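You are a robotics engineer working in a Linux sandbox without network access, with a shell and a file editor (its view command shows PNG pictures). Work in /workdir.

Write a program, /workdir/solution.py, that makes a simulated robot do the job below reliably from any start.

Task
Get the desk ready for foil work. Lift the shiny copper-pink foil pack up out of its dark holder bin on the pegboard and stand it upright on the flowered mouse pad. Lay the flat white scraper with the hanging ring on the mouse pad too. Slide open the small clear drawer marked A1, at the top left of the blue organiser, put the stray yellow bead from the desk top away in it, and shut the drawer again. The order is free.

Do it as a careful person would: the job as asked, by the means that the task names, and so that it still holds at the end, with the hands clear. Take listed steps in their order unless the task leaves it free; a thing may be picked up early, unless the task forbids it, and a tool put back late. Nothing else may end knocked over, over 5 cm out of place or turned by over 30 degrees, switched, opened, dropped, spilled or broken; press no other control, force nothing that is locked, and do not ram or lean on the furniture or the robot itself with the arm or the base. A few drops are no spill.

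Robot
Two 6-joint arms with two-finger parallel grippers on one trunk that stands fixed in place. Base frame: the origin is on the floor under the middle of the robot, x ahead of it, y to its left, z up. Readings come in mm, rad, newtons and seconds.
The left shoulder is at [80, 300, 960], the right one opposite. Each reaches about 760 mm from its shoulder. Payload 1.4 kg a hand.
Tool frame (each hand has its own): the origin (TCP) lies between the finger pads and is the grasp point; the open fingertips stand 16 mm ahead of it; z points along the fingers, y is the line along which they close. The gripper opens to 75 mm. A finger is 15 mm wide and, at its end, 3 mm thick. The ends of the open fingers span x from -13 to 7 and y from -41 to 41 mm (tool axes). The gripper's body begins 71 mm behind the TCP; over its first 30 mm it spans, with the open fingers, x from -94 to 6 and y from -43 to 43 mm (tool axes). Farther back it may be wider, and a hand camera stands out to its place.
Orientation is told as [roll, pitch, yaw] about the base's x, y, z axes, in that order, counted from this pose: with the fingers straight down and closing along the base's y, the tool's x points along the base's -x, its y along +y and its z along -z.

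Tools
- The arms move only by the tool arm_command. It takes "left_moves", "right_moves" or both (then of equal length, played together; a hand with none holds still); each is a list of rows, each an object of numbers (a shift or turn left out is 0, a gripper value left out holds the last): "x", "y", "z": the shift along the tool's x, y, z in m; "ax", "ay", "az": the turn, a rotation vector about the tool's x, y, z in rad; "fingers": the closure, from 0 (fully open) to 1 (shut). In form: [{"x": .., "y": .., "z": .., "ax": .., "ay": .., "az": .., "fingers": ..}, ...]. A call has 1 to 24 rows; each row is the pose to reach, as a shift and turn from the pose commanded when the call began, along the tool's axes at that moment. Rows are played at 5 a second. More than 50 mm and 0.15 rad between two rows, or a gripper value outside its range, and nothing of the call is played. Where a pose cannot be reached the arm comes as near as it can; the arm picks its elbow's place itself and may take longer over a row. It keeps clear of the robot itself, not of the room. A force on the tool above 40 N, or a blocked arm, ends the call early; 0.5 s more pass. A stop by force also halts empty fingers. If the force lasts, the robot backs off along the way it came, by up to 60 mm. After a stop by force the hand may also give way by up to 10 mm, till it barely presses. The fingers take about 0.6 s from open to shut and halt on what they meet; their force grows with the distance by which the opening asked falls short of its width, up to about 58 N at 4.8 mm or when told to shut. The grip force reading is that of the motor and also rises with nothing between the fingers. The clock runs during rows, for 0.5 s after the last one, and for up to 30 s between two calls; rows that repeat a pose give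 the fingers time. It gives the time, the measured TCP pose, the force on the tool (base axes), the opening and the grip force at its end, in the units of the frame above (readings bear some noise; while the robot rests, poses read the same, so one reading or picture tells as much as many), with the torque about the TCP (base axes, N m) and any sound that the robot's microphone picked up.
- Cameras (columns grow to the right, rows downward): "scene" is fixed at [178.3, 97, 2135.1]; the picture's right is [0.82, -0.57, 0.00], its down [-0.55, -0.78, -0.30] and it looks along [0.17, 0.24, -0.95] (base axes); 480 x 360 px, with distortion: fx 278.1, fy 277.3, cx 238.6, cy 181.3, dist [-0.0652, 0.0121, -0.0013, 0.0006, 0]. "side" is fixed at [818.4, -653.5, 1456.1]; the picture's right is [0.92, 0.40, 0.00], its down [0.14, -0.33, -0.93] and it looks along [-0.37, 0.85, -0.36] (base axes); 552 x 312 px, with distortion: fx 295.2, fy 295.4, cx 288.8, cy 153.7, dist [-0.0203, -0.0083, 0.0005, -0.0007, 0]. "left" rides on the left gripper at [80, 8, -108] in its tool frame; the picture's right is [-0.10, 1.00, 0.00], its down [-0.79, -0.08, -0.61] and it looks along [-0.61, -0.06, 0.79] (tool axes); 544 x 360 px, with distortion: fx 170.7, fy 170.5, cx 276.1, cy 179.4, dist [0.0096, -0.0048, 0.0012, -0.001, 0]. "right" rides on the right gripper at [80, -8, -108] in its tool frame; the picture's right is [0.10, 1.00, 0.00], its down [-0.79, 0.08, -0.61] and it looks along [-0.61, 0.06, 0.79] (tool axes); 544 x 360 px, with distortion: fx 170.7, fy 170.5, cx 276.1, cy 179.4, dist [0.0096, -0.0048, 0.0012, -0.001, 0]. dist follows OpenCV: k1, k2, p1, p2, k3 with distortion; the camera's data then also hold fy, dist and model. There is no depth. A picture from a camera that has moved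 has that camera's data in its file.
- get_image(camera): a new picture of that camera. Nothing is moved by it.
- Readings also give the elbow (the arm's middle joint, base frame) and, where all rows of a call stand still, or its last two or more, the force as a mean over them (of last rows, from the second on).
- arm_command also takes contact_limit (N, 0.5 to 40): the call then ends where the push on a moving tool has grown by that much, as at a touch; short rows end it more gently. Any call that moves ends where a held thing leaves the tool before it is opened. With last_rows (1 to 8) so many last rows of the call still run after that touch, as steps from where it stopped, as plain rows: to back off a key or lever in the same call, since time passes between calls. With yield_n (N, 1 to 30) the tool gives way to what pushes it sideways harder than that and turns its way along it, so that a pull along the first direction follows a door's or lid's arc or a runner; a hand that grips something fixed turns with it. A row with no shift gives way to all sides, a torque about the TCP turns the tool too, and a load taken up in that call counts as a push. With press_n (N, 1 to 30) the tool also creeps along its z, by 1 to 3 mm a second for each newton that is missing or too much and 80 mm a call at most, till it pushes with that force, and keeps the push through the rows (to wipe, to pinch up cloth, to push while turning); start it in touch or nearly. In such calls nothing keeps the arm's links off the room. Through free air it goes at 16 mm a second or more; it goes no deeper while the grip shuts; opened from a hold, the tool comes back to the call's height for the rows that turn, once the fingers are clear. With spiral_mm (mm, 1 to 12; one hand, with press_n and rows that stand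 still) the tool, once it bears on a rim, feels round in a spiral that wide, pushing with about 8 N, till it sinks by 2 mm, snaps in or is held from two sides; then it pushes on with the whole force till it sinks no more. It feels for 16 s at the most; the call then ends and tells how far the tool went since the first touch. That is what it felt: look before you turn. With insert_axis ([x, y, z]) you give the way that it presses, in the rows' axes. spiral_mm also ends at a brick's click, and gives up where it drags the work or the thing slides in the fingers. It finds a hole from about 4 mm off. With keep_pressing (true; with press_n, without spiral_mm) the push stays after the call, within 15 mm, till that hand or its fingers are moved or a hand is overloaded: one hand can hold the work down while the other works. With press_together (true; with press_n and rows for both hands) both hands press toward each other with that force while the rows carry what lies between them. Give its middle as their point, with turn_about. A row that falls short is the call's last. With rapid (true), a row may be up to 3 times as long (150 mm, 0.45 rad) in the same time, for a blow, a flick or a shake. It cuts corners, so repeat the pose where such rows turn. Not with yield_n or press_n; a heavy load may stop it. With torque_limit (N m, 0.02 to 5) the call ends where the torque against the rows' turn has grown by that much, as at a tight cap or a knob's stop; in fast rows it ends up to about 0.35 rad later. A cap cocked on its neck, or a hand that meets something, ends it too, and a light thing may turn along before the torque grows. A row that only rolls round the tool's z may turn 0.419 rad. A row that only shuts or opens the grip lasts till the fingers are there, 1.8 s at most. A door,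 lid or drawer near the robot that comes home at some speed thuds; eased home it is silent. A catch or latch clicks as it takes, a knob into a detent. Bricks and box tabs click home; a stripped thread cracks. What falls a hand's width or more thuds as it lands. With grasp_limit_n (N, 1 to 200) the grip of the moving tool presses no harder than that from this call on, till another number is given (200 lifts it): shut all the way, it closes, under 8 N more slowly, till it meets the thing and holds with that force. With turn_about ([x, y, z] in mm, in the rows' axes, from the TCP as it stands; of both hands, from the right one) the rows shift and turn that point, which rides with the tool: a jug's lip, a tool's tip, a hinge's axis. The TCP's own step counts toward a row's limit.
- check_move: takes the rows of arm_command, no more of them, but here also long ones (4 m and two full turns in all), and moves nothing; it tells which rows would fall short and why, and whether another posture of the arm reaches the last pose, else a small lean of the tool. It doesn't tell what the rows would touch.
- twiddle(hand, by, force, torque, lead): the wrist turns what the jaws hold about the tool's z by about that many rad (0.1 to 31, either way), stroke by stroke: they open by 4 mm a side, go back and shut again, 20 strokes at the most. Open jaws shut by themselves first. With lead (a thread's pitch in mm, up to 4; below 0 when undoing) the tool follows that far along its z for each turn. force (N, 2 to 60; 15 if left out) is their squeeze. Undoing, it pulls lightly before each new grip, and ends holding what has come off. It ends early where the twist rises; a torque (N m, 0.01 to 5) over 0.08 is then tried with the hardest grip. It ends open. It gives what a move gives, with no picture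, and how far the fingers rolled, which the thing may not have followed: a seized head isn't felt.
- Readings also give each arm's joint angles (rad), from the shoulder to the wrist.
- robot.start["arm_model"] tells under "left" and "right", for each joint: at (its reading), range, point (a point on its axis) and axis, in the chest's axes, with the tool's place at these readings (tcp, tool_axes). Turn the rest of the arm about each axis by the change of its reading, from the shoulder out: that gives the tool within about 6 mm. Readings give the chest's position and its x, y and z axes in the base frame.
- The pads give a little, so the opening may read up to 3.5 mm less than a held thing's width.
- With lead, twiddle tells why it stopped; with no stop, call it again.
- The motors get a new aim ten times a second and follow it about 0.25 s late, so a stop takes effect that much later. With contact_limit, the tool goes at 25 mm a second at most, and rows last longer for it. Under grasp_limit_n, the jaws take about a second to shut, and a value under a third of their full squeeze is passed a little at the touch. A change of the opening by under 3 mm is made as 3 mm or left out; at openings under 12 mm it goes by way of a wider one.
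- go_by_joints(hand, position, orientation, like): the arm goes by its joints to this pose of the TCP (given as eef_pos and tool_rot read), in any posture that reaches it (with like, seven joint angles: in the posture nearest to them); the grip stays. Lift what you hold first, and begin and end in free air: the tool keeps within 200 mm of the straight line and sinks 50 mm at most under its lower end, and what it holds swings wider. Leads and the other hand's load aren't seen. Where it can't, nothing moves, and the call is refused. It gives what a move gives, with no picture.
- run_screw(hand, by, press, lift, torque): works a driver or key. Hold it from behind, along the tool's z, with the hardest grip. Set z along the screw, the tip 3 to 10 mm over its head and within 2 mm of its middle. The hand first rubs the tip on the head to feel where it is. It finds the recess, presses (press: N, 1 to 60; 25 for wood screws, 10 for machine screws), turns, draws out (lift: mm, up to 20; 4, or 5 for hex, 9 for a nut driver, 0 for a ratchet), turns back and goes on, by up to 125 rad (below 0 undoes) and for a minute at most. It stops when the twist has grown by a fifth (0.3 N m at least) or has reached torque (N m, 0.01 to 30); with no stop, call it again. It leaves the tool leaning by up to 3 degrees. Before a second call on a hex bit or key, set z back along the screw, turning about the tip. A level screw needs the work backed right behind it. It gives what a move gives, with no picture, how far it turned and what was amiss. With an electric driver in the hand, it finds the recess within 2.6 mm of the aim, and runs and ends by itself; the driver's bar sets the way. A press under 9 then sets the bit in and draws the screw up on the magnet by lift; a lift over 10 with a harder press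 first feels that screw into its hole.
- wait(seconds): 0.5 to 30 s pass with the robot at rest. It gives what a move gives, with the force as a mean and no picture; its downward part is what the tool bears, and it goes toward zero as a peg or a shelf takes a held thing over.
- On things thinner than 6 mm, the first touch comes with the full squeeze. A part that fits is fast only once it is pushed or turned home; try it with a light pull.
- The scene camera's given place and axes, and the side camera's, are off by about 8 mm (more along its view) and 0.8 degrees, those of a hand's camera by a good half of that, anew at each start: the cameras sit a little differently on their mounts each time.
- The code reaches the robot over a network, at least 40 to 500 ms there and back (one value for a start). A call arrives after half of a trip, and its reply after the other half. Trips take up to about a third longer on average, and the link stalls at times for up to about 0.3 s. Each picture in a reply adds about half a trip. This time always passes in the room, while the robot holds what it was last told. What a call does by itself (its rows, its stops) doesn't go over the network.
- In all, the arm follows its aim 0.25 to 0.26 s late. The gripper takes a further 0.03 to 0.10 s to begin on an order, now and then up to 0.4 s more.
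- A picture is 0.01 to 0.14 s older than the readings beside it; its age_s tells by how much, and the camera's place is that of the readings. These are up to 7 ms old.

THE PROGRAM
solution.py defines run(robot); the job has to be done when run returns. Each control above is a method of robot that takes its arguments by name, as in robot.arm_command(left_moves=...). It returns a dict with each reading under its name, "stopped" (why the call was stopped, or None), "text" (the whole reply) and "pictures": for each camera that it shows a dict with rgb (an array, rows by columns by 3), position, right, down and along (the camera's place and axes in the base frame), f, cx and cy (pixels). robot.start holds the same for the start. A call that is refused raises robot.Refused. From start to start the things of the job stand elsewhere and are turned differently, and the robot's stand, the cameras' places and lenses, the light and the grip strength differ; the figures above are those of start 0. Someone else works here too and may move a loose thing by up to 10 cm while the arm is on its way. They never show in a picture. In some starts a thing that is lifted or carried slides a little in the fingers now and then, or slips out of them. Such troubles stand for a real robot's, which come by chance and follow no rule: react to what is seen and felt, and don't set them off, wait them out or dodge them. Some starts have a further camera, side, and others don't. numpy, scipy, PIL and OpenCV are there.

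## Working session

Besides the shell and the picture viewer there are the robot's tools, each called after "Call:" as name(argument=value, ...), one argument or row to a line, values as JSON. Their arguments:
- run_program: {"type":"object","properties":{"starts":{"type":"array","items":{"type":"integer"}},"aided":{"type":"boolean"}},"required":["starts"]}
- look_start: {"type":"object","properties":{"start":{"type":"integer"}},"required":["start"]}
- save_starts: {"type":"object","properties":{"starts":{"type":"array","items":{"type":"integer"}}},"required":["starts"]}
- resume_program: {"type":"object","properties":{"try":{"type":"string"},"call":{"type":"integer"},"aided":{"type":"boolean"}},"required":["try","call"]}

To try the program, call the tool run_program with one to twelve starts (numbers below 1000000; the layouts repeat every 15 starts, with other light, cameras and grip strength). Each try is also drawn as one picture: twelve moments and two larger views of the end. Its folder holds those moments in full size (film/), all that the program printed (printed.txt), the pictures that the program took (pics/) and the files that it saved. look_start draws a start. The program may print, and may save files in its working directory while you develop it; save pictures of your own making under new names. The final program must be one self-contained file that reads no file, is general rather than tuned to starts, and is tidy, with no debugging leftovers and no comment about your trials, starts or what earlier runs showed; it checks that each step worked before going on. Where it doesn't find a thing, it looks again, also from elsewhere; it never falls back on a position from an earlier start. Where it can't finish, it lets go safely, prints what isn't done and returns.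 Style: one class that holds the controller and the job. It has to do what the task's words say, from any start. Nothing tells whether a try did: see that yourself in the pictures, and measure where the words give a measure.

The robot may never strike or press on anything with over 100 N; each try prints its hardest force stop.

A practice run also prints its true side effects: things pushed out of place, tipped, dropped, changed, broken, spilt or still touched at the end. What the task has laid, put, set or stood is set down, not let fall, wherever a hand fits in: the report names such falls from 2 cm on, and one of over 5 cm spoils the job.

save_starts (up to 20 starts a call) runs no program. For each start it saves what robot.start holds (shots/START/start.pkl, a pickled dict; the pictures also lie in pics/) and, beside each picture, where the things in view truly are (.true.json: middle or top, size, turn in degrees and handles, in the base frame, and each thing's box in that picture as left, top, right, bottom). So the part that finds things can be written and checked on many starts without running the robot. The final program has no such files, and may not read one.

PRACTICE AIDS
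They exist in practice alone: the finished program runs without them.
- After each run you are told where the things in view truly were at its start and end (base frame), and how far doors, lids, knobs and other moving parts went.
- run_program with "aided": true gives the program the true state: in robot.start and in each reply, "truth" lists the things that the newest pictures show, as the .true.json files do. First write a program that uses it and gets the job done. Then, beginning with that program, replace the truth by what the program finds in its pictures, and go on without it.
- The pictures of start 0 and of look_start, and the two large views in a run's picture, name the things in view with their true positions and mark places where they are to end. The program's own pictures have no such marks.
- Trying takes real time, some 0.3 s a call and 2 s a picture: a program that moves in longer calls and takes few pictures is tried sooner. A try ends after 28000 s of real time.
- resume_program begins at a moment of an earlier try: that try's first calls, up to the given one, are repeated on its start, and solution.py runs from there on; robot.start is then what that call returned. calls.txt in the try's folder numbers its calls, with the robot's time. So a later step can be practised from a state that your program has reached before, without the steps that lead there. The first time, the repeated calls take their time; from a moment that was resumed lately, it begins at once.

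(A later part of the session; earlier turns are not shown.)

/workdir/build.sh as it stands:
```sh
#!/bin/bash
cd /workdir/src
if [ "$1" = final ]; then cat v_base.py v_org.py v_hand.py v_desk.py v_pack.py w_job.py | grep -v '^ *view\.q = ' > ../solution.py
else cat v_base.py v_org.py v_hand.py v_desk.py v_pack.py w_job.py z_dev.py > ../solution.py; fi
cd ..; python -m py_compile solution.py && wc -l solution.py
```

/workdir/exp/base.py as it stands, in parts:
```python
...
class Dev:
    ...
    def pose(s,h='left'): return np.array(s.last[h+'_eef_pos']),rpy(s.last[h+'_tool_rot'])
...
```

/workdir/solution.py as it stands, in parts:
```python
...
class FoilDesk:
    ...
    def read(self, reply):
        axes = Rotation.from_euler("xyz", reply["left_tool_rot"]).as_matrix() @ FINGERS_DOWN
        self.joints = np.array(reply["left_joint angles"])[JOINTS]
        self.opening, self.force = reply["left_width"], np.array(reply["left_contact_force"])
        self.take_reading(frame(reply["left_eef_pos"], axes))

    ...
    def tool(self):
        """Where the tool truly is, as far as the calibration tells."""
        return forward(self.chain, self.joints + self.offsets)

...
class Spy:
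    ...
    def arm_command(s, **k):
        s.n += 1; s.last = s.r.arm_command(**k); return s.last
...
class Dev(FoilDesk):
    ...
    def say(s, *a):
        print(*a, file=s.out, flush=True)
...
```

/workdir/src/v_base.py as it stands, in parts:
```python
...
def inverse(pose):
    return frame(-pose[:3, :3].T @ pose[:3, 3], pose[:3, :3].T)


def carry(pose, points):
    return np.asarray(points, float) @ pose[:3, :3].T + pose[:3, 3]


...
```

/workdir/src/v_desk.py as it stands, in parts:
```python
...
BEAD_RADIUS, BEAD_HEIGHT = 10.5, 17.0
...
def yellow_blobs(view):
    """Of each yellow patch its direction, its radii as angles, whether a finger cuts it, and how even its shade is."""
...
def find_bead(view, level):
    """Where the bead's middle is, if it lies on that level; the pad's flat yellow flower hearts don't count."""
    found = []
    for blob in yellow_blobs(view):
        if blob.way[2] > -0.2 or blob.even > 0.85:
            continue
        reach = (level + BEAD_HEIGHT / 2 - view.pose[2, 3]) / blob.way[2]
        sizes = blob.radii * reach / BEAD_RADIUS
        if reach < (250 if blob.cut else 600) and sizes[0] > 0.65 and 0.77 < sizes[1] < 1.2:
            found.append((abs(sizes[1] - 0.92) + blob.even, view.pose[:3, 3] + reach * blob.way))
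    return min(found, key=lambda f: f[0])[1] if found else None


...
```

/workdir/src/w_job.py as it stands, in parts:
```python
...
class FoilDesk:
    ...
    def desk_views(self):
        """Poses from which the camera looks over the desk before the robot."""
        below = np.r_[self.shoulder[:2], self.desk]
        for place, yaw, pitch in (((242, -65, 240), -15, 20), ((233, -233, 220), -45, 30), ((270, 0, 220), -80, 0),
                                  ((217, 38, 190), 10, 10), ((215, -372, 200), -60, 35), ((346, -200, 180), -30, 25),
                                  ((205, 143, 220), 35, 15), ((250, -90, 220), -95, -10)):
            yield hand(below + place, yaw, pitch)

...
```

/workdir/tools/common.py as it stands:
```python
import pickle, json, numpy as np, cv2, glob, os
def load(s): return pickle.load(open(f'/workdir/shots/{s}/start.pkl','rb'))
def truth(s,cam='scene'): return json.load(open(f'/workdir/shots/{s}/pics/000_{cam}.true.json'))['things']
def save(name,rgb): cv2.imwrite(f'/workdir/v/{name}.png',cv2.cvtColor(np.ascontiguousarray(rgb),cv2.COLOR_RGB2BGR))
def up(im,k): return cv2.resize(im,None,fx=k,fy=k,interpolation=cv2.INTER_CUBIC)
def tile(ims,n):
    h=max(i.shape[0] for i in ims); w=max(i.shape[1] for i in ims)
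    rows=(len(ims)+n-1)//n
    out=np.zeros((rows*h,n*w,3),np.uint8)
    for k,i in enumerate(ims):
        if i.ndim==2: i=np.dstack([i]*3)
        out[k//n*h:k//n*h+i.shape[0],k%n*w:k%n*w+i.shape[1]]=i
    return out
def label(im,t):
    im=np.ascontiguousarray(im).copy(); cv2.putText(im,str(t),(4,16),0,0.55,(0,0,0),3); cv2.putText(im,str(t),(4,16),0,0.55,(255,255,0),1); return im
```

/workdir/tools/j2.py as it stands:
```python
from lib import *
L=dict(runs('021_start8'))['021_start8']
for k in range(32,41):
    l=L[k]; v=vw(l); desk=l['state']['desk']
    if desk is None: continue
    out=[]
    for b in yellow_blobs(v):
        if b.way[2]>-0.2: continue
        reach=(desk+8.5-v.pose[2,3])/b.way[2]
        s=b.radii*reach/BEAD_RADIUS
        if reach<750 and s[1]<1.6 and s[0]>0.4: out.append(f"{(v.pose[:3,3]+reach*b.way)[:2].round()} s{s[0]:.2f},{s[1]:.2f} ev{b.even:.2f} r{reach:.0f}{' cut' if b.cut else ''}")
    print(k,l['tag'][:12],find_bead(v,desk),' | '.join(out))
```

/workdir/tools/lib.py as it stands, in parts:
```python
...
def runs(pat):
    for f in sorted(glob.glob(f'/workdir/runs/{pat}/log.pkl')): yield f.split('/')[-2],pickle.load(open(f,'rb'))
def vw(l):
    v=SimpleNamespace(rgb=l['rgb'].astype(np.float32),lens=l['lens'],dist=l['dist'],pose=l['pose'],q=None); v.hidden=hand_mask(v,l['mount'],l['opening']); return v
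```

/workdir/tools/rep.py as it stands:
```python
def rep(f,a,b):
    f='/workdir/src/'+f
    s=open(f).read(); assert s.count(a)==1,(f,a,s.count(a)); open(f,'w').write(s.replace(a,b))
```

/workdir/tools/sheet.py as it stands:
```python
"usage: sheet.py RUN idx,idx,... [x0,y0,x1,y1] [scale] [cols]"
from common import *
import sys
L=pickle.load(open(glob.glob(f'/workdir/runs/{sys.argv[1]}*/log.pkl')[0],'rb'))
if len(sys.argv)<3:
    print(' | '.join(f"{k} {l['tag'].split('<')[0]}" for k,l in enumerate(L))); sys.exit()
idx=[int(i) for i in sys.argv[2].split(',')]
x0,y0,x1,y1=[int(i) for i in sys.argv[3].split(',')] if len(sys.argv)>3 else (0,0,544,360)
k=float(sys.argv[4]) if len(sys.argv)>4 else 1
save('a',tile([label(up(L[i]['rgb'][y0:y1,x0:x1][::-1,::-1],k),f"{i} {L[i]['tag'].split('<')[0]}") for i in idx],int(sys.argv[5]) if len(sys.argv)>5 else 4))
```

View /workdir/v/a.png

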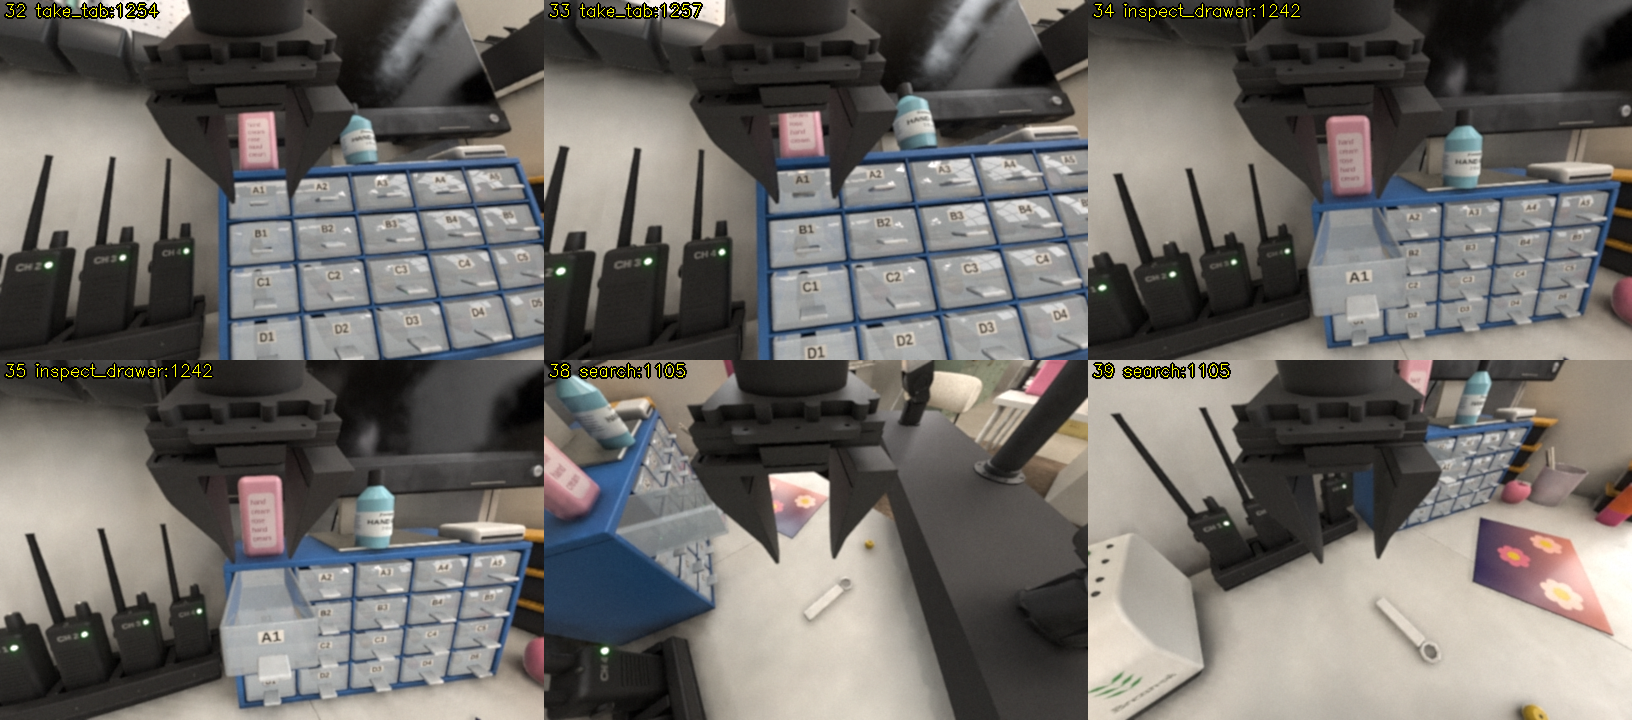

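```bash
cd /workdir/tools; cat > k2.py <<'E'
from lib import *
import re
rows=[]
for name,L in itertools.chain(*[runs(p) for p in ('015*','016*','018*','019*','020*','021*')]):
    picks=[k for k,l in enumerate(L) if l['tag'].startswith('pick') and 'bead' in l['tag']]
    for k,l in enumerate(L):
        desk=l['state']['desk']
        if desk is None or not re.match('search|survey|hover|pick',l['tag']): continue
        v=vw(l)
        tr=[t for t in (l['truth'] or []) if t['name']=='chunky bead']
        for b in yellow_blobs(v):
            if b.way[2]>-0.2 or b.even>0.85: continue
            reach=(desk+8.5-v.pose[2,3])/b.way[2]; s=b.radii*reach/BEAD_RADIUS; p=v.pose[:3,3]+reach*b.way
            if reach<650 and s[1]<1.4 and s[0]>0.35:
                t=None if l['truth'] is None else bool(tr) and np.linalg.norm(np.array(tr[0]['centre'])-p)<35
                rows.append((name,k,t,p,s,b.even,reach,b.cut,carry(inverse(l['state']['organiser']),p)))
pickle.dump(rows,open('/tmp/k2.pkl','wb'))
E
python k2.py; python - <<'E'
import pickle,numpy as np
np.set_printoptions(precision=2,suppress=True)
R=pickle.load(open('/tmp/k2.pkl','rb'))
T=[r for r in R if r[2]]
print(len(R),len(T))
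for lo,hi in ((0,200),(200,300),(300,400),(400,500),(500,650)):
    a=np.array([[*r[4],r[5]] for r in T if lo<r[6]<=hi and not r[7]])
    if len(a): print(lo,hi,len(a),a.min(0),np.median(a,0),a.max(0))
print('others')
for r in R:
    if not r[2] and not r[7] and r[4][1]<1.25 and r[4][0]>0.45 and (r[2] is False or r[4][1]<0.77 or r[4][0]<0.65): print(r[0],r[1],r[2],r[3].round(),r[4],round(r[5],2),round(r[6]),r[8].round())
E
```

```text
270 98
0 200 43 [0.67 0.85 0.51] [0.93 0.97 0.65] [1.01 1.05 0.76]
200 300 15 [0.84 0.86 0.51] [0.89 0.94 0.62] [0.94 0.99 0.68]
300 400 28 [0.8  0.83 0.5 ] [0.87 0.91 0.58] [0.98 1.   0.68]
400 500 7 [0.64 0.73 0.55] [0.81 0.84 0.6 ] [0.91 0.94 0.67]
500 650 1 [0.74 0.96 0.65] [0.74 0.96 0.65] [0.74 0.96 0.65]
others
015_start104 28 False [510.  25. 736.] [0.48 0.62] 0.73 256 [ 200. -248. -197.]
015_start104 37 False [511.  25. 736.] [0.5  0.64] 0.8 311 [ 201. -247. -197.]
015_start104 38 False [511.  26. 736.] [0.49 0.66] 0.72 308 [ 201. -247. -197.]
015_start104 39 False [510.  25. 736.] [0.47 0.53] 0.75 337 [ 200. -248. -197.]
015_start110 27 False [ 528. -100.  739.] [0.46 0.59] 0.76 300 [ 280. -291. -198.]
015_start110 28 False [ 526. -101.  739.] [0.53 0.69] 0.77 294 [ 280. -293. -198.]
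015_start110 36 False [528. -99. 739.] [0.46 0.63] 0.83 359 [ 279. -291. -198.]
015_start110 38 False [ 527. -102.  739.] [0.52 0.67] 0.74 346 [ 281. -293. -198.]
015_start111 27 False [482.  -8. 742.] [0.52 0.66] 0.71 250 [ 221. -270. -199.]
015_start111 28 False [479. -10. 742.] [0.47 0.62] 0.76 276 [ 222. -273. -199.]
015_start111 29 False [481.  -8. 742.] [0.53 0.65] 0.74 256 [ 221. -271. -199.]
015_start111 36 False [480. -10. 742.] [0.52 0.66] 0.71 300 [ 222. -272. -199.]
015_start111 37 False [480. -10. 742.] [0.5  0.68] 0.73 300 [ 222. -272. -199.]
015_start111 38 False [481. -10. 742.] [0.51 0.6 ] 0.76 317 [ 223. -272. -199.]
016_start200 27 None [525. -97. 740.] [0.54 0.61] 0.69 286 [ 276. -291. -198.]
016_start200 28 None [523. -98. 740.] [0.55 0.66] 0.75 286 [ 277. -294. -198.]
016_start200 37 None [524. -96. 740.] [0.46 0.61] 0.78 350 [ 275. -292. -198.]
016_start200 38 None [522. -98. 740.] [0.54 0.62] 0.8 338 [ 277. -294. -198.]
016_start201 35 None [483.  -9. 740.] [0.53 0.61] 0.76 246 [ 224. -269. -198.]
016_start201 36 None [480. -12. 740.] [0.46 0.56] 0.74 276 [ 225. -273. -198.]
016_start201 37 None [482.  -8. 740.] [0.54 0.61] 0.74 255 [ 223. -269. -198.]
016_start201 44 None [481. -11. 740.] [0.52 0.62] 0.71 304 [ 225. -272. -198.]
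016_start201 45 None [481. -11. 740.] [0.52 0.65] 0.79 302 [ 225. -271. -198.]
016_start201 46 None [481. -11. 740.] [0.5  0.56] 0.84 317 [ 225. -272. -198.]
016_start202 22 None [ 286. -459.  744.] [0.53 0.88] 0.46 625 [ 557. -596. -196.]
016_start206 28 None [486. -69. 740.] [0.62 1.18] 0.72 260 [ 246. -203. -198.]
016_start206 29 None [487. -66. 740.] [0.61 1.19] 0.72 268 [ 244. -201. -198.]
016_start206 30 None [486. -68. 740.] [0.64 1.18] 0.69 270 [ 245. -204. -198.]
016_start206 37 None [488. -65. 740.] [0.64 1.15] 0.77 313 [ 244. -200. -198.]
016_start206 38 None [488. -65. 740.] [0.62 1.2 ] 0.75 309 [ 244. -200. -198.]
016_start206 39 None [488. -65. 740.] [0.62 1.19] 0.75 303 [ 244. -200. -198.]
016_start209 37 None [509.  25. 737.] [0.56 0.63] 0.8 249 [ 201. -249. -197.]
016_start209 39 None [510.  27. 737.] [0.54 0.61] 0.81 261 [ 199. -248. -197.]
016_start209 46 None [509.  26. 737.] [0.55 0.62] 0.8 306 [ 200. -249. -197.]
016_start209 47 None [510.  26. 737.] [0.54 0.61] 0.8 306 [ 200. -249. -197.]
016_start210 38 None [550. -20. 741.] [0.5  0.62] 0.63 410 [ 254. -162. -199.]
018_start208 37 False [563. -53. 740.] [0.62 0.76] 0.8 355 [ 250. -191. -199.]
018_start208 38 False [563. -53. 740.] [0.57 0.83] 0.83 355 [ 250. -191. -199.]
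018_start208 39 False [562. -55. 740.] [0.66 0.74] 0.85 368 [ 251. -193. -199.]
019_start0 51 False [551. -22. 741.] [0.64 0.72] 0.73 389 [ 256. -161. -199.]
019_start5 44 False [ 526. -102.  739.] [0.55 0.66] 0.79 282 [ 281. -294. -199.]
019_start5 45 False [ 529. -100.  739.] [0.46 0.61] 0.84 289 [ 280. -291. -199.]
019_start5 52 False [ 525. -101.  739.] [0.49 0.55] 0.82 350 [ 279. -294. -199.]
019_start5 53 False [ 526. -101.  739.] [0.5  0.63] 0.78 335 [ 280. -294. -199.]
019_start5 54 False [ 527. -103.  739.] [0.52 0.67] 0.77 331 [ 282. -294. -199.]
020_start1 55 False [484. -25. 737.] [0.55 1.07] 0.8 339 [ 281. -282. -198.]
020_start1 56 False [483. -25. 737.] [0.54 1.16] 0.78 339 [ 281. -282. -198.]
020_start1 57 False [483. -24. 737.] [0.6  1.07] 0.81 349 [ 280. -282. -198.]
021_start8 98 False [502. -90. 742.] [0.9 1. ] 0.83 398 [ 329. -185. -198.]
```

```bash
cd /workdir/tools; python - <<'E'
from rep import rep
rep('v_desk.py','''        if reach < (250 if blob.cut else 600) and sizes[0] > 0.65 and 0.77 < sizes[1] < 1.2:
''','''        least = 0.65 if reach > 320 and blob.even < 0.72 else 0.77
        if reach < (250 if blob.cut else 600) and sizes[0] > least - 0.12 and least < sizes[1] < 1.2:
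''')
E
sed -i 's/range(32,41)/range(36,52)/' j2.py; python j2.py;  python sheet.py 021_start8 43,42 0,0,544,360 1 3
```

```text
36 search:1105< None [451.  10.] s0.59,0.92 ev0.98 r473 | [362. -19.] s0.59,0.88 ev0.99 r450
37 search:1105< None [500. -94.] s0.62,0.78 ev0.98 r470 | [457.   1.] s0.70,1.04 ev0.97 r398 | [368. -27.] s0.77,0.96 ev0.99 r363
38 search:1105< [203.1 136.8 741.4] [203. 137.] s0.65,0.73 ev0.64 r417
39 search:1105< None [482. -75.] s0.51,0.87 ev0.98 r571 | [443.  16.] s0.58,0.95 ev0.97 r489
40 search:1105< None [504. -99.] s0.68,1.00 ev0.98 r402 | [461.  -3.] s0.78,1.05 ev0.97 r346 | [371. -31.] s0.92,1.02 ev0.97 r294
41 search:1105< None [498. -87.] s0.65,0.94 ev0.97 r395 | [457.   6.] s0.79,1.01 ev0.97 r322 | [369. -23.] s0.80,1.05 ev0.98 r307
42 search:1105< None [ 78. 715.] s0.42,1.04 ev0.96 r453
43 search:1105< None [205. 133.] s0.64,0.66 ev0.69 r375 cut
44 inspect_draw None 
45 search:1105< None [449.  10.] s0.63,0.87 ev0.98 r473 | [361. -19.] s0.59,0.87 ev0.99 r449
46 search:1105< None [500. -94.] s0.54,0.85 ev0.98 r470 | [457.   1.] s0.77,0.93 ev0.97 r398 | [369. -27.] s0.78,0.96 ev0.99 r363
47 search:1105< [203.  136.5 741.4] [203. 137.] s0.64,0.73 ev0.60 r416
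48 search:1105< None [483. -75.] s0.49,0.87 ev0.98 r572 | [443.  16.] s0.55,0.88 ev0.98 r489
49 search:1105< None [ 504. -100.] s0.71,0.97 ev0.97 r401 | [461.  -3.] s0.77,1.06 ev0.97 r345 | [371. -32.] s0.91,1.03 ev0.98 r293
50 search:1105< None [499. -87.] s0.63,0.91 ev0.99 r395 | [457.   6.] s0.78,1.03 ev0.97 r322 | [369. -22.] s0.79,1.06 ev0.98 r307
51 search:1105< None [ 78. 716.] s0.45,1.03 ev0.97 r454
```

View /workdir/v/a.png

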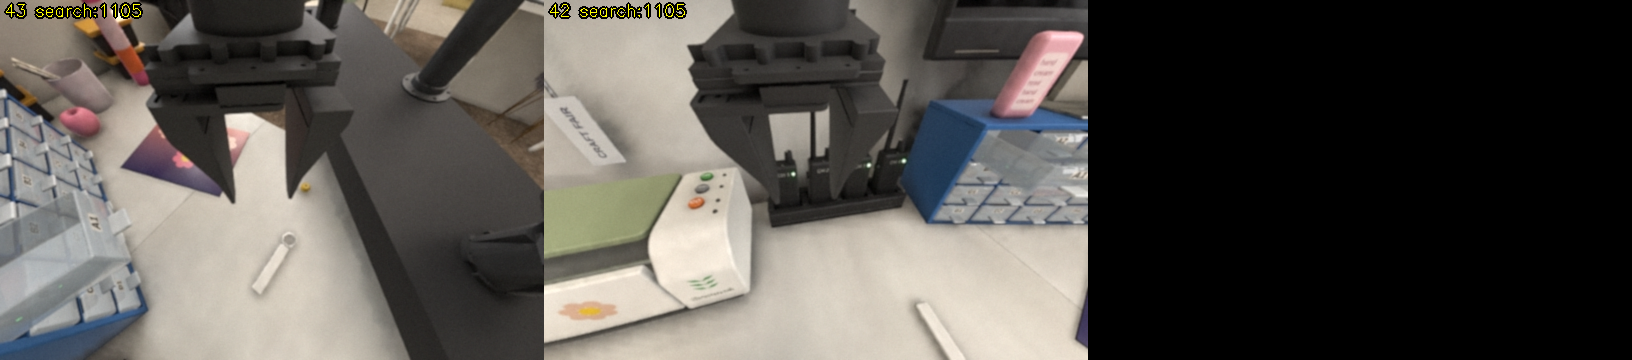

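```bash
cd /workdir/tools; python - <<'E'
from rep import rep
rep('w_job.py','((250, -90, 220), -95, -10)','((240, -90, 150), -60, -10)')
E
python k1.py | head -9; cd ..; ./build.sh; cat exp/e8.py >> solution.py
```

```text
[ 60. 300. 919.] 733.7452385727216 87.5 [507.7 285.7 940.1]
[302.  235.  973.7] True 34 True
[293.   67.  953.7] True 85 True
[330.  300.  953.7] True 46 True
[277.  338.  923.7] True 19 True
[275.  -72.  933.7] True 93 True
[406.  100.  913.7] True 39 True
[265.  443.  953.7] True 18 True
[300.  210.  883.7] True 62 True
1616 solution.py
```

Call:
run_program(
  starts=[8],
  aided=true,
)

```text
start 8: the program ran to its end; ended at 447 s after 440 calls; force stops 0; side effects: none; picture: runs/022_start8/film.png
truly, at the start (base frame, mm): foil flake pack middle [320.0, 658.0, 1244.0], turned -45.0 degrees; mouse pad middle [460.0, -26.0, 736.0], turned 154.0 degrees; scraper middle [362.0, 220.0, 739.0], turned -45.0 degrees; bead organiser drawer middle [589.0, 283.0, 907.0], slid to 0.0 (shut 0.0, open 101.0); chunky bead middle [249.0, 71.0, 743.0], turned 7.0 degrees; spray glue can middle [615.0, -325.0, 870.0], turned -45.0 degrees; two-way radio volume knob middle [444.0, 499.0, 883.0], turned to 0.0 degrees (shut 0.0, open 120.0); two-way radio middle [484.0, 453.0, 872.0], turned -49.0 degrees; two-way radio middle [533.0, 396.0, 872.0], turned -49.0 degrees; two-way radio middle [435.0, 509.0, 872.0], turned -49.0 degrees; two-way radio talk button middle [417.0, 530.0, 837.0], slid to -0.0 (shut 0.0, open 3.0); two-way radio volume knob middle [395.0, 556.0, 883.0], turned to 0.0 degrees (shut 0.0, open 120.0); radio charger middle [460.0, 481.0, 757.0], turned -49.0 degrees; hand cream tube middle [554.0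, 260.0, 1000.0], turned -61.0 degrees; bead organiser drawer middle [589.0, 283.0, 858.0], slid to 0.0 (shut 0.0, open 101.0); sealed snap tub middle [661.0, -400.0, 834.0], turned -48.0 degrees
truly, at the end (base frame, mm): foil flake pack middle [380.0, -12.0, 803.0], turned -135.0 degrees; mouse pad middle [460.0, -26.0, 736.0], turned 154.0 degrees; scraper middle [481.0, 11.0, 742.0], turned -117.0 degrees; bead organiser drawer middle [590.0, 283.0, 907.0], slid to 0.0 (shut 0.0, open 101.0); spray glue can middle [615.0, -325.0, 870.0], turned -45.0 degrees; hand cream tube middle [554.0, 260.0, 1000.0], turned -61.0 degrees; sealed snap tub middle [661.0, -400.0, 834.0], turned -48.0 degrees; bead tube middle [570.0, 280.0, 857.0], turned 30.0 degrees; sealed snap tub middle [661.0, -400.0, 768.0], turned -43.0 degrees; bead tube middle [608.0, 213.0, 907.0], turned 28.0 degrees; bead organiser drawer middle [590.0, 283.0, 858.0], slid to 0.0 (shut 0.0, open 101.0); bead tube middle [570.0, 280.0, 808.0], turned 30.0 degrees; two-way radio middle [533.0, 396.0, 872.0], turned -49.0 degrees; bead tube middle [607.0, 213.0, 857.0], turned 30.0 degrees; two-way radio middle [484.0, 453.0, 872.0], turned -49.0 degrees; bead organiser drawer middle [627.0, 216.0, 907.0], slid to 0.0 (shut 0.0, open 101.0)
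truly, parts that move: bead organiser drawer slides from 0 (shut) to 101 (open) mm: 0 at the start, 0 to 86.5 on the way, 0 at the end; two-way radio volume knob turns from 0 (shut) to 120 (open) degrees: 0 at the start, 0 to 0 on the way, 0 at the end; two-way radio talk button slides from 0 (shut) to 3 (open) mm: -0 at the start, -0 to -0 on the way, -0 at the end; two-way radio volume knob turns from 0 (shut) to 120 (open) degrees: 0 at the start, 0 to 0 on the way, 0 at the end; two-way radio volume knob turns from 0 (shut) to 120 (open) degrees: 0 at the start, 0 to 0 on the way, 0 at the end; two-way radio volume knob turns from 0 (shut) to 120 (open) degrees: 0 at the start, 0 to 0 on the way, 0 at the end; two-way radio volume knob turns from 0 (shut) to 120 (open) degrees: 0 at the start, 0 to 0 on the way, 0 at the end; pliers moving handle turns from 0 (shut) to 35 (open) degrees: -0 at the start, -0 to -0 on the way, -0 at the end
relocated [('scraper', [294.0, 253.0, 739.0]), ('chunky bead', [210.0, 123.0, 743.0])]
The desk is ready.
```

```bash
cd /workdir; cat src/v_pack.py; cat > exp/e9.py <<'E'


class Dropper(Dev):
    "Lets a load go once, so that the recovery can be practised."
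    def __init__(s, robot, plan):
        super().__init__(robot); s.plan = plan
    def play(s, aims, opening=None, **o):
        if s.load is not None and s.load.name in s.plan and opening is None:
            for k, a in enumerate(aims):
                if s.plan[s.load.name](s, a):
                    name = s.load.name; del s.plan[name]
                    if k: super().play(aims[:k], opening, **o)
                    s.robot.arm_command(left_moves=[{'fingers': 0.0}] * 5)
                    r = s.robot.arm_command(left_moves=[{'fingers': 1.0}] * 5)
                    s.read(r); s.aim, s.aim_known, s.load = s.reading, False, None
                    s.say('DROPPED', name, s.tool[:3, 3]); print('dropped', name, s.tool[:3, 3])
                    raise RuntimeError(f'the {name} slipped out of the fingers')
        return super().play(aims, opening, **o)


def run(robot):
    rng = np.random.default_rng(int(abs(robot.start['left_eef_pos'][0] * 1000 + robot.start['left_eef_pos'][1] * 77)))
    far = lambda mm: (lambda s, a: np.linalg.norm(a[:3, 3] - s.load.taken[:3, 3]) > mm)
    plan = {'bead': far(rng.choice([30, 120, 170])), 'scraper': far(rng.choice([30, 100])), 'foil pack': far(PACK_FAR(rng))}
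    d = Dropper(robot, plan)
    try:
        d.run()
    except Exception:
        d.say(traceback.format_exc()); print(traceback.format_exc()[-500:])
    pickle.dump(d.log, open('log.pkl', 'wb'))
PACK_FAR = lambda rng: rng.choice([450, 550, 650])
E
./build.sh; cat exp/e9.py >> solution.py
```

```text
# Half the foil pack's width, thickness and height; its frame has z along its height.
PACK = np.array([30.0, 12.5, 65.0])
FOIL_FRINGE = 1.0  # pixels by which the foil's colour falls short of its outline
PACK_CORNERS = np.array([(2 * np.array(signs) - 1) * (PACK - 3 + 3 * axis)
                         for signs in np.ndindex(2, 2, 2) for axis in np.eye(3)])


def copper(view):
    """From 0 to 1, how much each pixel has the foil's colour."""
    red, green, blue = np.moveaxis(cv2.GaussianBlur(balanced(view), (0, 0), 0.6), 2, 0)
    warmth = red - blue
    strength = np.clip(warmth / (0.3 * np.minimum(red, 0.8 * np.percentile(red, 60)) + 4), 0, 1)
    off_hue = np.abs(green - blue - 0.22 * warmth) - 0.12 * warmth
    return strength * np.clip((6 - off_hue) / 4, 0, 1) * ~view.hidden


def pack_outline(view, pose):
    """Points along the pack's outline in its own frame, their pixels, and the normals that point into it."""
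    pixels = project(view, view.pose, carry(pose, PACK_CORNERS))
    order = cv2.convexHull(pixels.astype(np.float32), returnPoints=False).ravel()
    points, tangents = [], []
    for a, b in zip(PACK_CORNERS[order], PACK_CORNERS[np.roll(order, -1)]):
        count = int(np.linalg.norm(b - a) / 2.5) - 2
        points += [a + (b - a) * (k + 1.5) / (count + 2) for k in range(count)]
        tangents += [unit(b - a)] * count
    points, tangents = np.array(points).reshape(-1, 3), np.array(tangents).reshape(-1, 3)
    pixels, across = normals(view, view.pose, carry(pose, points), tangents @ pose[:3, :3].T)
    return points, pixels, -across


def fit_pack(view, guess, spread):
    """Pulls a guess of the pack's pose onto its outline; spread is the doubt in each shift and turn."""
    image, change = copper(view), np.zeros(6)
    free = cv2.erode((~view.hidden).astype(np.float32), np.ones((5, 5)))
    for span in (12, 7, 4, 3, 2.5):
        points, pixels, across = pack_outline(view, nudged(guess, change * spread))
        seen, good = edge_steps(image, pixels, across, span, 0.22)
        good &= in_picture(view, seen, 3) & (sample(free, seen) > 0.9) & (sample(image, seen - 3 * across) < 0.45)
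        if good.sum() < 20:
            return None

        def misses(x):
            off = project(view, view.pose, carry(nudged(guess, x * spread), points[good])) - seen[good]
            return np.r_[(np.sum(off * across[good], 1) + FOIL_FRINGE) / 1.2, x]

        fit = least_squares(misses, change, loss="soft_l1")
        change = fit.x
    on_line = points[good][np.abs(fit.fun[:-6]) < 1.2]
    sides = [np.sum((sign * on_line[:, 0] > PACK[0] - 3.5) & (np.abs(on_line[:, 2]) < PACK[2] - 4)) for sign in (1, -1)]
    view.q = (sides, len(on_line), int(good.sum()))
    return nudged(guess, change * spread) if min(sides) >= 6 and len(on_line) > 0.7 * good.sum() else None


def wall_heading(view, towards):
    """The heading into the wall that lies roughly that way, from the level and upright edges on it."""
    grey = np.clip(255 * np.sqrt(view.rgb.mean(2) / 255), 0, 255).astype(np.uint8)
    ends = cv2.createLineSegmentDetector().detect(grey)[0].reshape(-1, 2, 2)
    ends = ends[sample(view.hidden.astype(np.float32), ends.mean(1)) < 0.5]
    first, second = (rays(view, view.pose, ends[:, k]) for k in (0, 1))
    planes = np.cross(first, second)
    length = np.linalg.norm(planes, axis=1)
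    keep = (length > 0.07) & (unit(first + second) @ heading(towards) > 0.6)
    angles = towards + np.arange(-0.6, 0.6, 0.005)
    lines = np.vstack([[heading(angle + np.pi / 2) for angle in angles], UP])
    votes = []
    for roll in np.arange(-0.06, 0.06, 0.004):
        slant = np.abs(unit(planes[keep]) @ turn(roll * heading(towards)) @ lines.T)
        votes.append(length[keep] @ np.exp(-(np.minimum(slant[:, :-1], slant[:, -1:]) / 0.012) ** 2))
    return angles[np.max(votes, 0).argmax()]


def find_shelved_pack(view):
    """The pose of the pack that sticks up out of a dark bin (y into the wall)."""
    mask = cv2.morphologyEx((copper(view) > 0.5).astype(np.uint8), cv2.MORPH_OPEN, np.ones((3, 3)))
    mask = cv2.morphologyEx(mask, cv2.MORPH_CLOSE, np.ones((3, 3)))
    for outline in sorted(outlines(mask, 120), key=cv2.contourArea, reverse=True)[:6]:
        way = rays(view, view.pose, outline)
        towards = np.arctan2(*way.mean(0)[1::-1])
        ahead = way @ heading(towards)
        across, rise = way @ heading(towards + np.pi / 2) / ahead, way[:, 2] / ahead
        reach = 2 * PACK[0] / np.ptp(np.percentile(across, [3, 97]))
        if not 0.7 < np.ptp(rise) / np.ptp(across) < 2 or reach > 700:
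            continue
        wall = wall_heading(view, towards)
        middle = view.pose[:3, 3] + (reach + PACK[1]) * heading(towards) + (reach * rise.max() - PACK[2]) * UP
        pose = fit_pack(view, level_frame(middle, wall - np.pi / 2), np.array([30, 30, 20, 0.01, 0.01, 0.003]))
        if pose is not None:
            foot, beside = (project(view, view.pose, carry(pose, [(x, -30, z) for z in zs for x in xs])) for xs, zs in (
                ((-15, 0, 15), (-40, -28)), ((-50, 50), (10, 25, 40))))
            if np.median(sample(view.rgb.max(2), foot)) < 0.75 * np.median(sample(view.rgb.max(2), beside)):
                return pose
    return None


def pivoted(pack, pivot, angle):
    spin = turn(angle * pack[:3, 0])
    return frame(pivot + spin @ (pack[:3, 3] - pivot), spin @ pack[:3, :3])


def pack_swing(view, pack, pivot):
    """The angle by which the held pack has swung about the fingers, told by how wide its lower half looks."""
    shades, foil = cv2.split(np.log(cv2.GaussianBlur(view.rgb, (0, 0), 0.8) + 15)), copper(view)
    side, shift, slant, height = np.meshgrid(
        (-1, 1), np.arange(-4, 4.1, 0.5), (-0.03, 0, 0.03), np.arange(-55, -9, 3), indexing="ij")
    points = np.stack([side * (PACK[0] - 1) + shift + slant * (height + 30), 3.5 - PACK[1] + 0 * side, height], -1)

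    def fit(angle):
        pose = pivoted(pack, pivot, angle)
        pixels = project(view, view.pose, carry(pose, points))
        inward = unit(project(view, view.pose, carry(pose, points - side[..., None] * [1, 0, 0])) - pixels + 1e-9)
        steps = [sample(shade, pixels + 1.5 * inward) - sample(shade, pixels - 1.5 * inward) for shade in shades]
        edge = np.minimum(np.linalg.norm(steps, axis=0), 0.6)
        edge += 0.3 * (sample(foil, pixels + 6 * inward) - sample(foil, pixels - 2 * inward))
        seen = in_picture(view, pixels)
        return np.max(np.sum(np.sum(edge * seen, -1) / np.maximum(seen.sum(-1), 6), 0))

    angle = max(np.radians(np.arange(-20, 21)), key=fit)
    view.q = (round(fit(angle), 2), np.degrees(angle))
    return angle if fit(angle) > 1.1 else 0.0


def foil_evidence(view, pad):
    """Three images: where foil shows against the desk or the pad's print, where these show, and what is in sight."""
    rgb = cv2.GaussianBlur(balanced(view), (0, 0), 0.8)
    shade, foil = np.log(rgb + 15), copper(view)
    pixels = np.argwhere(np.ones_like(foil))[:, ::-1]
    places = carry(inverse(pad), on_level(view, view.pose, pixels, pad[2, 3])).reshape(rgb.shape)[..., :2]
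    beyond = np.max(np.abs(places) - PAD, 2)
    printed = (beyond < -5) & ~view.hidden
    if printed.sum() > 300:
        x, y = np.moveaxis(np.clip(places / PAD, -1.1, 1.1), 2, 0)
        terms, weight = np.dstack([np.ones_like(x), x, y, y * y, y ** 3, x * y]), np.ones((printed.sum(), 1))
        for scale in np.geomspace(0.4, 0.05, 9):
            off = shade - terms @ np.linalg.lstsq(terms[printed] * weight, shade[printed] * weight, rcond=None)[0]
            weight = 1 / (1 + np.sum(off[printed] ** 2, 1, keepdims=True) / scale ** 2)
        odd = np.clip(np.linalg.norm(off - 0.5 * off.mean(2, keepdims=True), axis=2) / 0.08 - 0.6, 0, 1)
        petals = rgb[..., 0] > 0.9 * np.percentile(rgb[..., 0], 88)
        foil = np.where(beyond < 6, foil * odd * ~petals, foil)
    foil = cv2.morphologyEx(foil.astype(np.float32), cv2.MORPH_OPEN, np.ones((3, 3)))
    foil = cv2.morphologyEx(foil, cv2.MORPH_CLOSE, np.ones((9, 9)))
    bare = (np.ptp(rgb, axis=2) < 0.16 * (rgb[..., 1] + 30)) & (rgb[..., 1] > 0.4 * np.percentile(rgb, 85))
    ground = (1 - foil) * np.where(bare | (beyond < 8), 1, 0.4)
    return (np.dstack([foil, ground, np.ones_like(foil)]) * ~view.hidden[..., None]).astype(np.float32)


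def silhouette_score(view, evidence, pose):
    """How well the pack's outline at that pose is filled with foil and has the desk or the pad around it."""
    sums = []
    for corners in (PACK_CORNERS, PACK_CORNERS + 10 * np.sign(PACK_CORNERS)):
        pixels = project(view, view.pose, carry(pose, corners))
        if not in_picture(view, pixels, -150).all():
            return 0.0
        hull = cv2.convexHull((16 * pixels).round().astype(np.int32))
        mask = cv2.fillConvexPoly(np.zeros(view.hidden.shape, np.uint8), hull, 1, shift=4)
        totals = np.array(cv2.mean(evidence, mask)[:3]) * cv2.countNonZero(mask)
        sums.append(np.r_[totals, cv2.contourArea(hull) / 256])
    inside, around = (part / max(part[2], 0.75 * part[3], 1) for part in (sums[0], sums[1] - sums[0]))
    return inside[0] + around[1] - 1


def find_loose_pack(view, centre, desk, pad):
    """The pose of the pack where it stands, lies flat or lies on its side, on the desk or on the pad."""
    evidence, found = foil_evidence(view, pad), []
    for posture in (np.eye(3), turn([np.pi / 2, 0, 0]), turn([0, np.pi / 2, 0])):
        height = desk + PAD_THICKNESS / 2 + np.abs(posture[2]) @ PACK

        def placed(x):
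            return frame((x[0], x[1], height), turn(x[2] * UP) @ posture)

        def miss(x):
            return -silhouette_score(view, evidence, placed(x))

        foil, seen, places = plan_view(view, evidence[..., 0], centre, 320, 4.0, height)
        blobs = cv2.GaussianBlur(foil * seen, (0, 0), 6) - cv2.GaussianBlur(foil * seen, (0, 0), 16)
        peaks = np.argwhere((blobs == cv2.dilate(blobs, np.ones((15, 15)))) & (blobs > 0.1))
        starts = [np.r_[places[r, c, :2], angle] for r, c in peaks for angle in np.arange(12) * np.pi / 12]
        for start in sorted(starts, key=miss)[:3]:
            fit = polish(miss, start, (12, 12, 0.2))
            found.append((-fit.fun, placed(fit.x)))
    score, pose = max(found, key=lambda f: f[0], default=(0, None))
    view.q = (round(score, 2), pose)
    return pose if score > 0.5 else None
1616 solution.py
```

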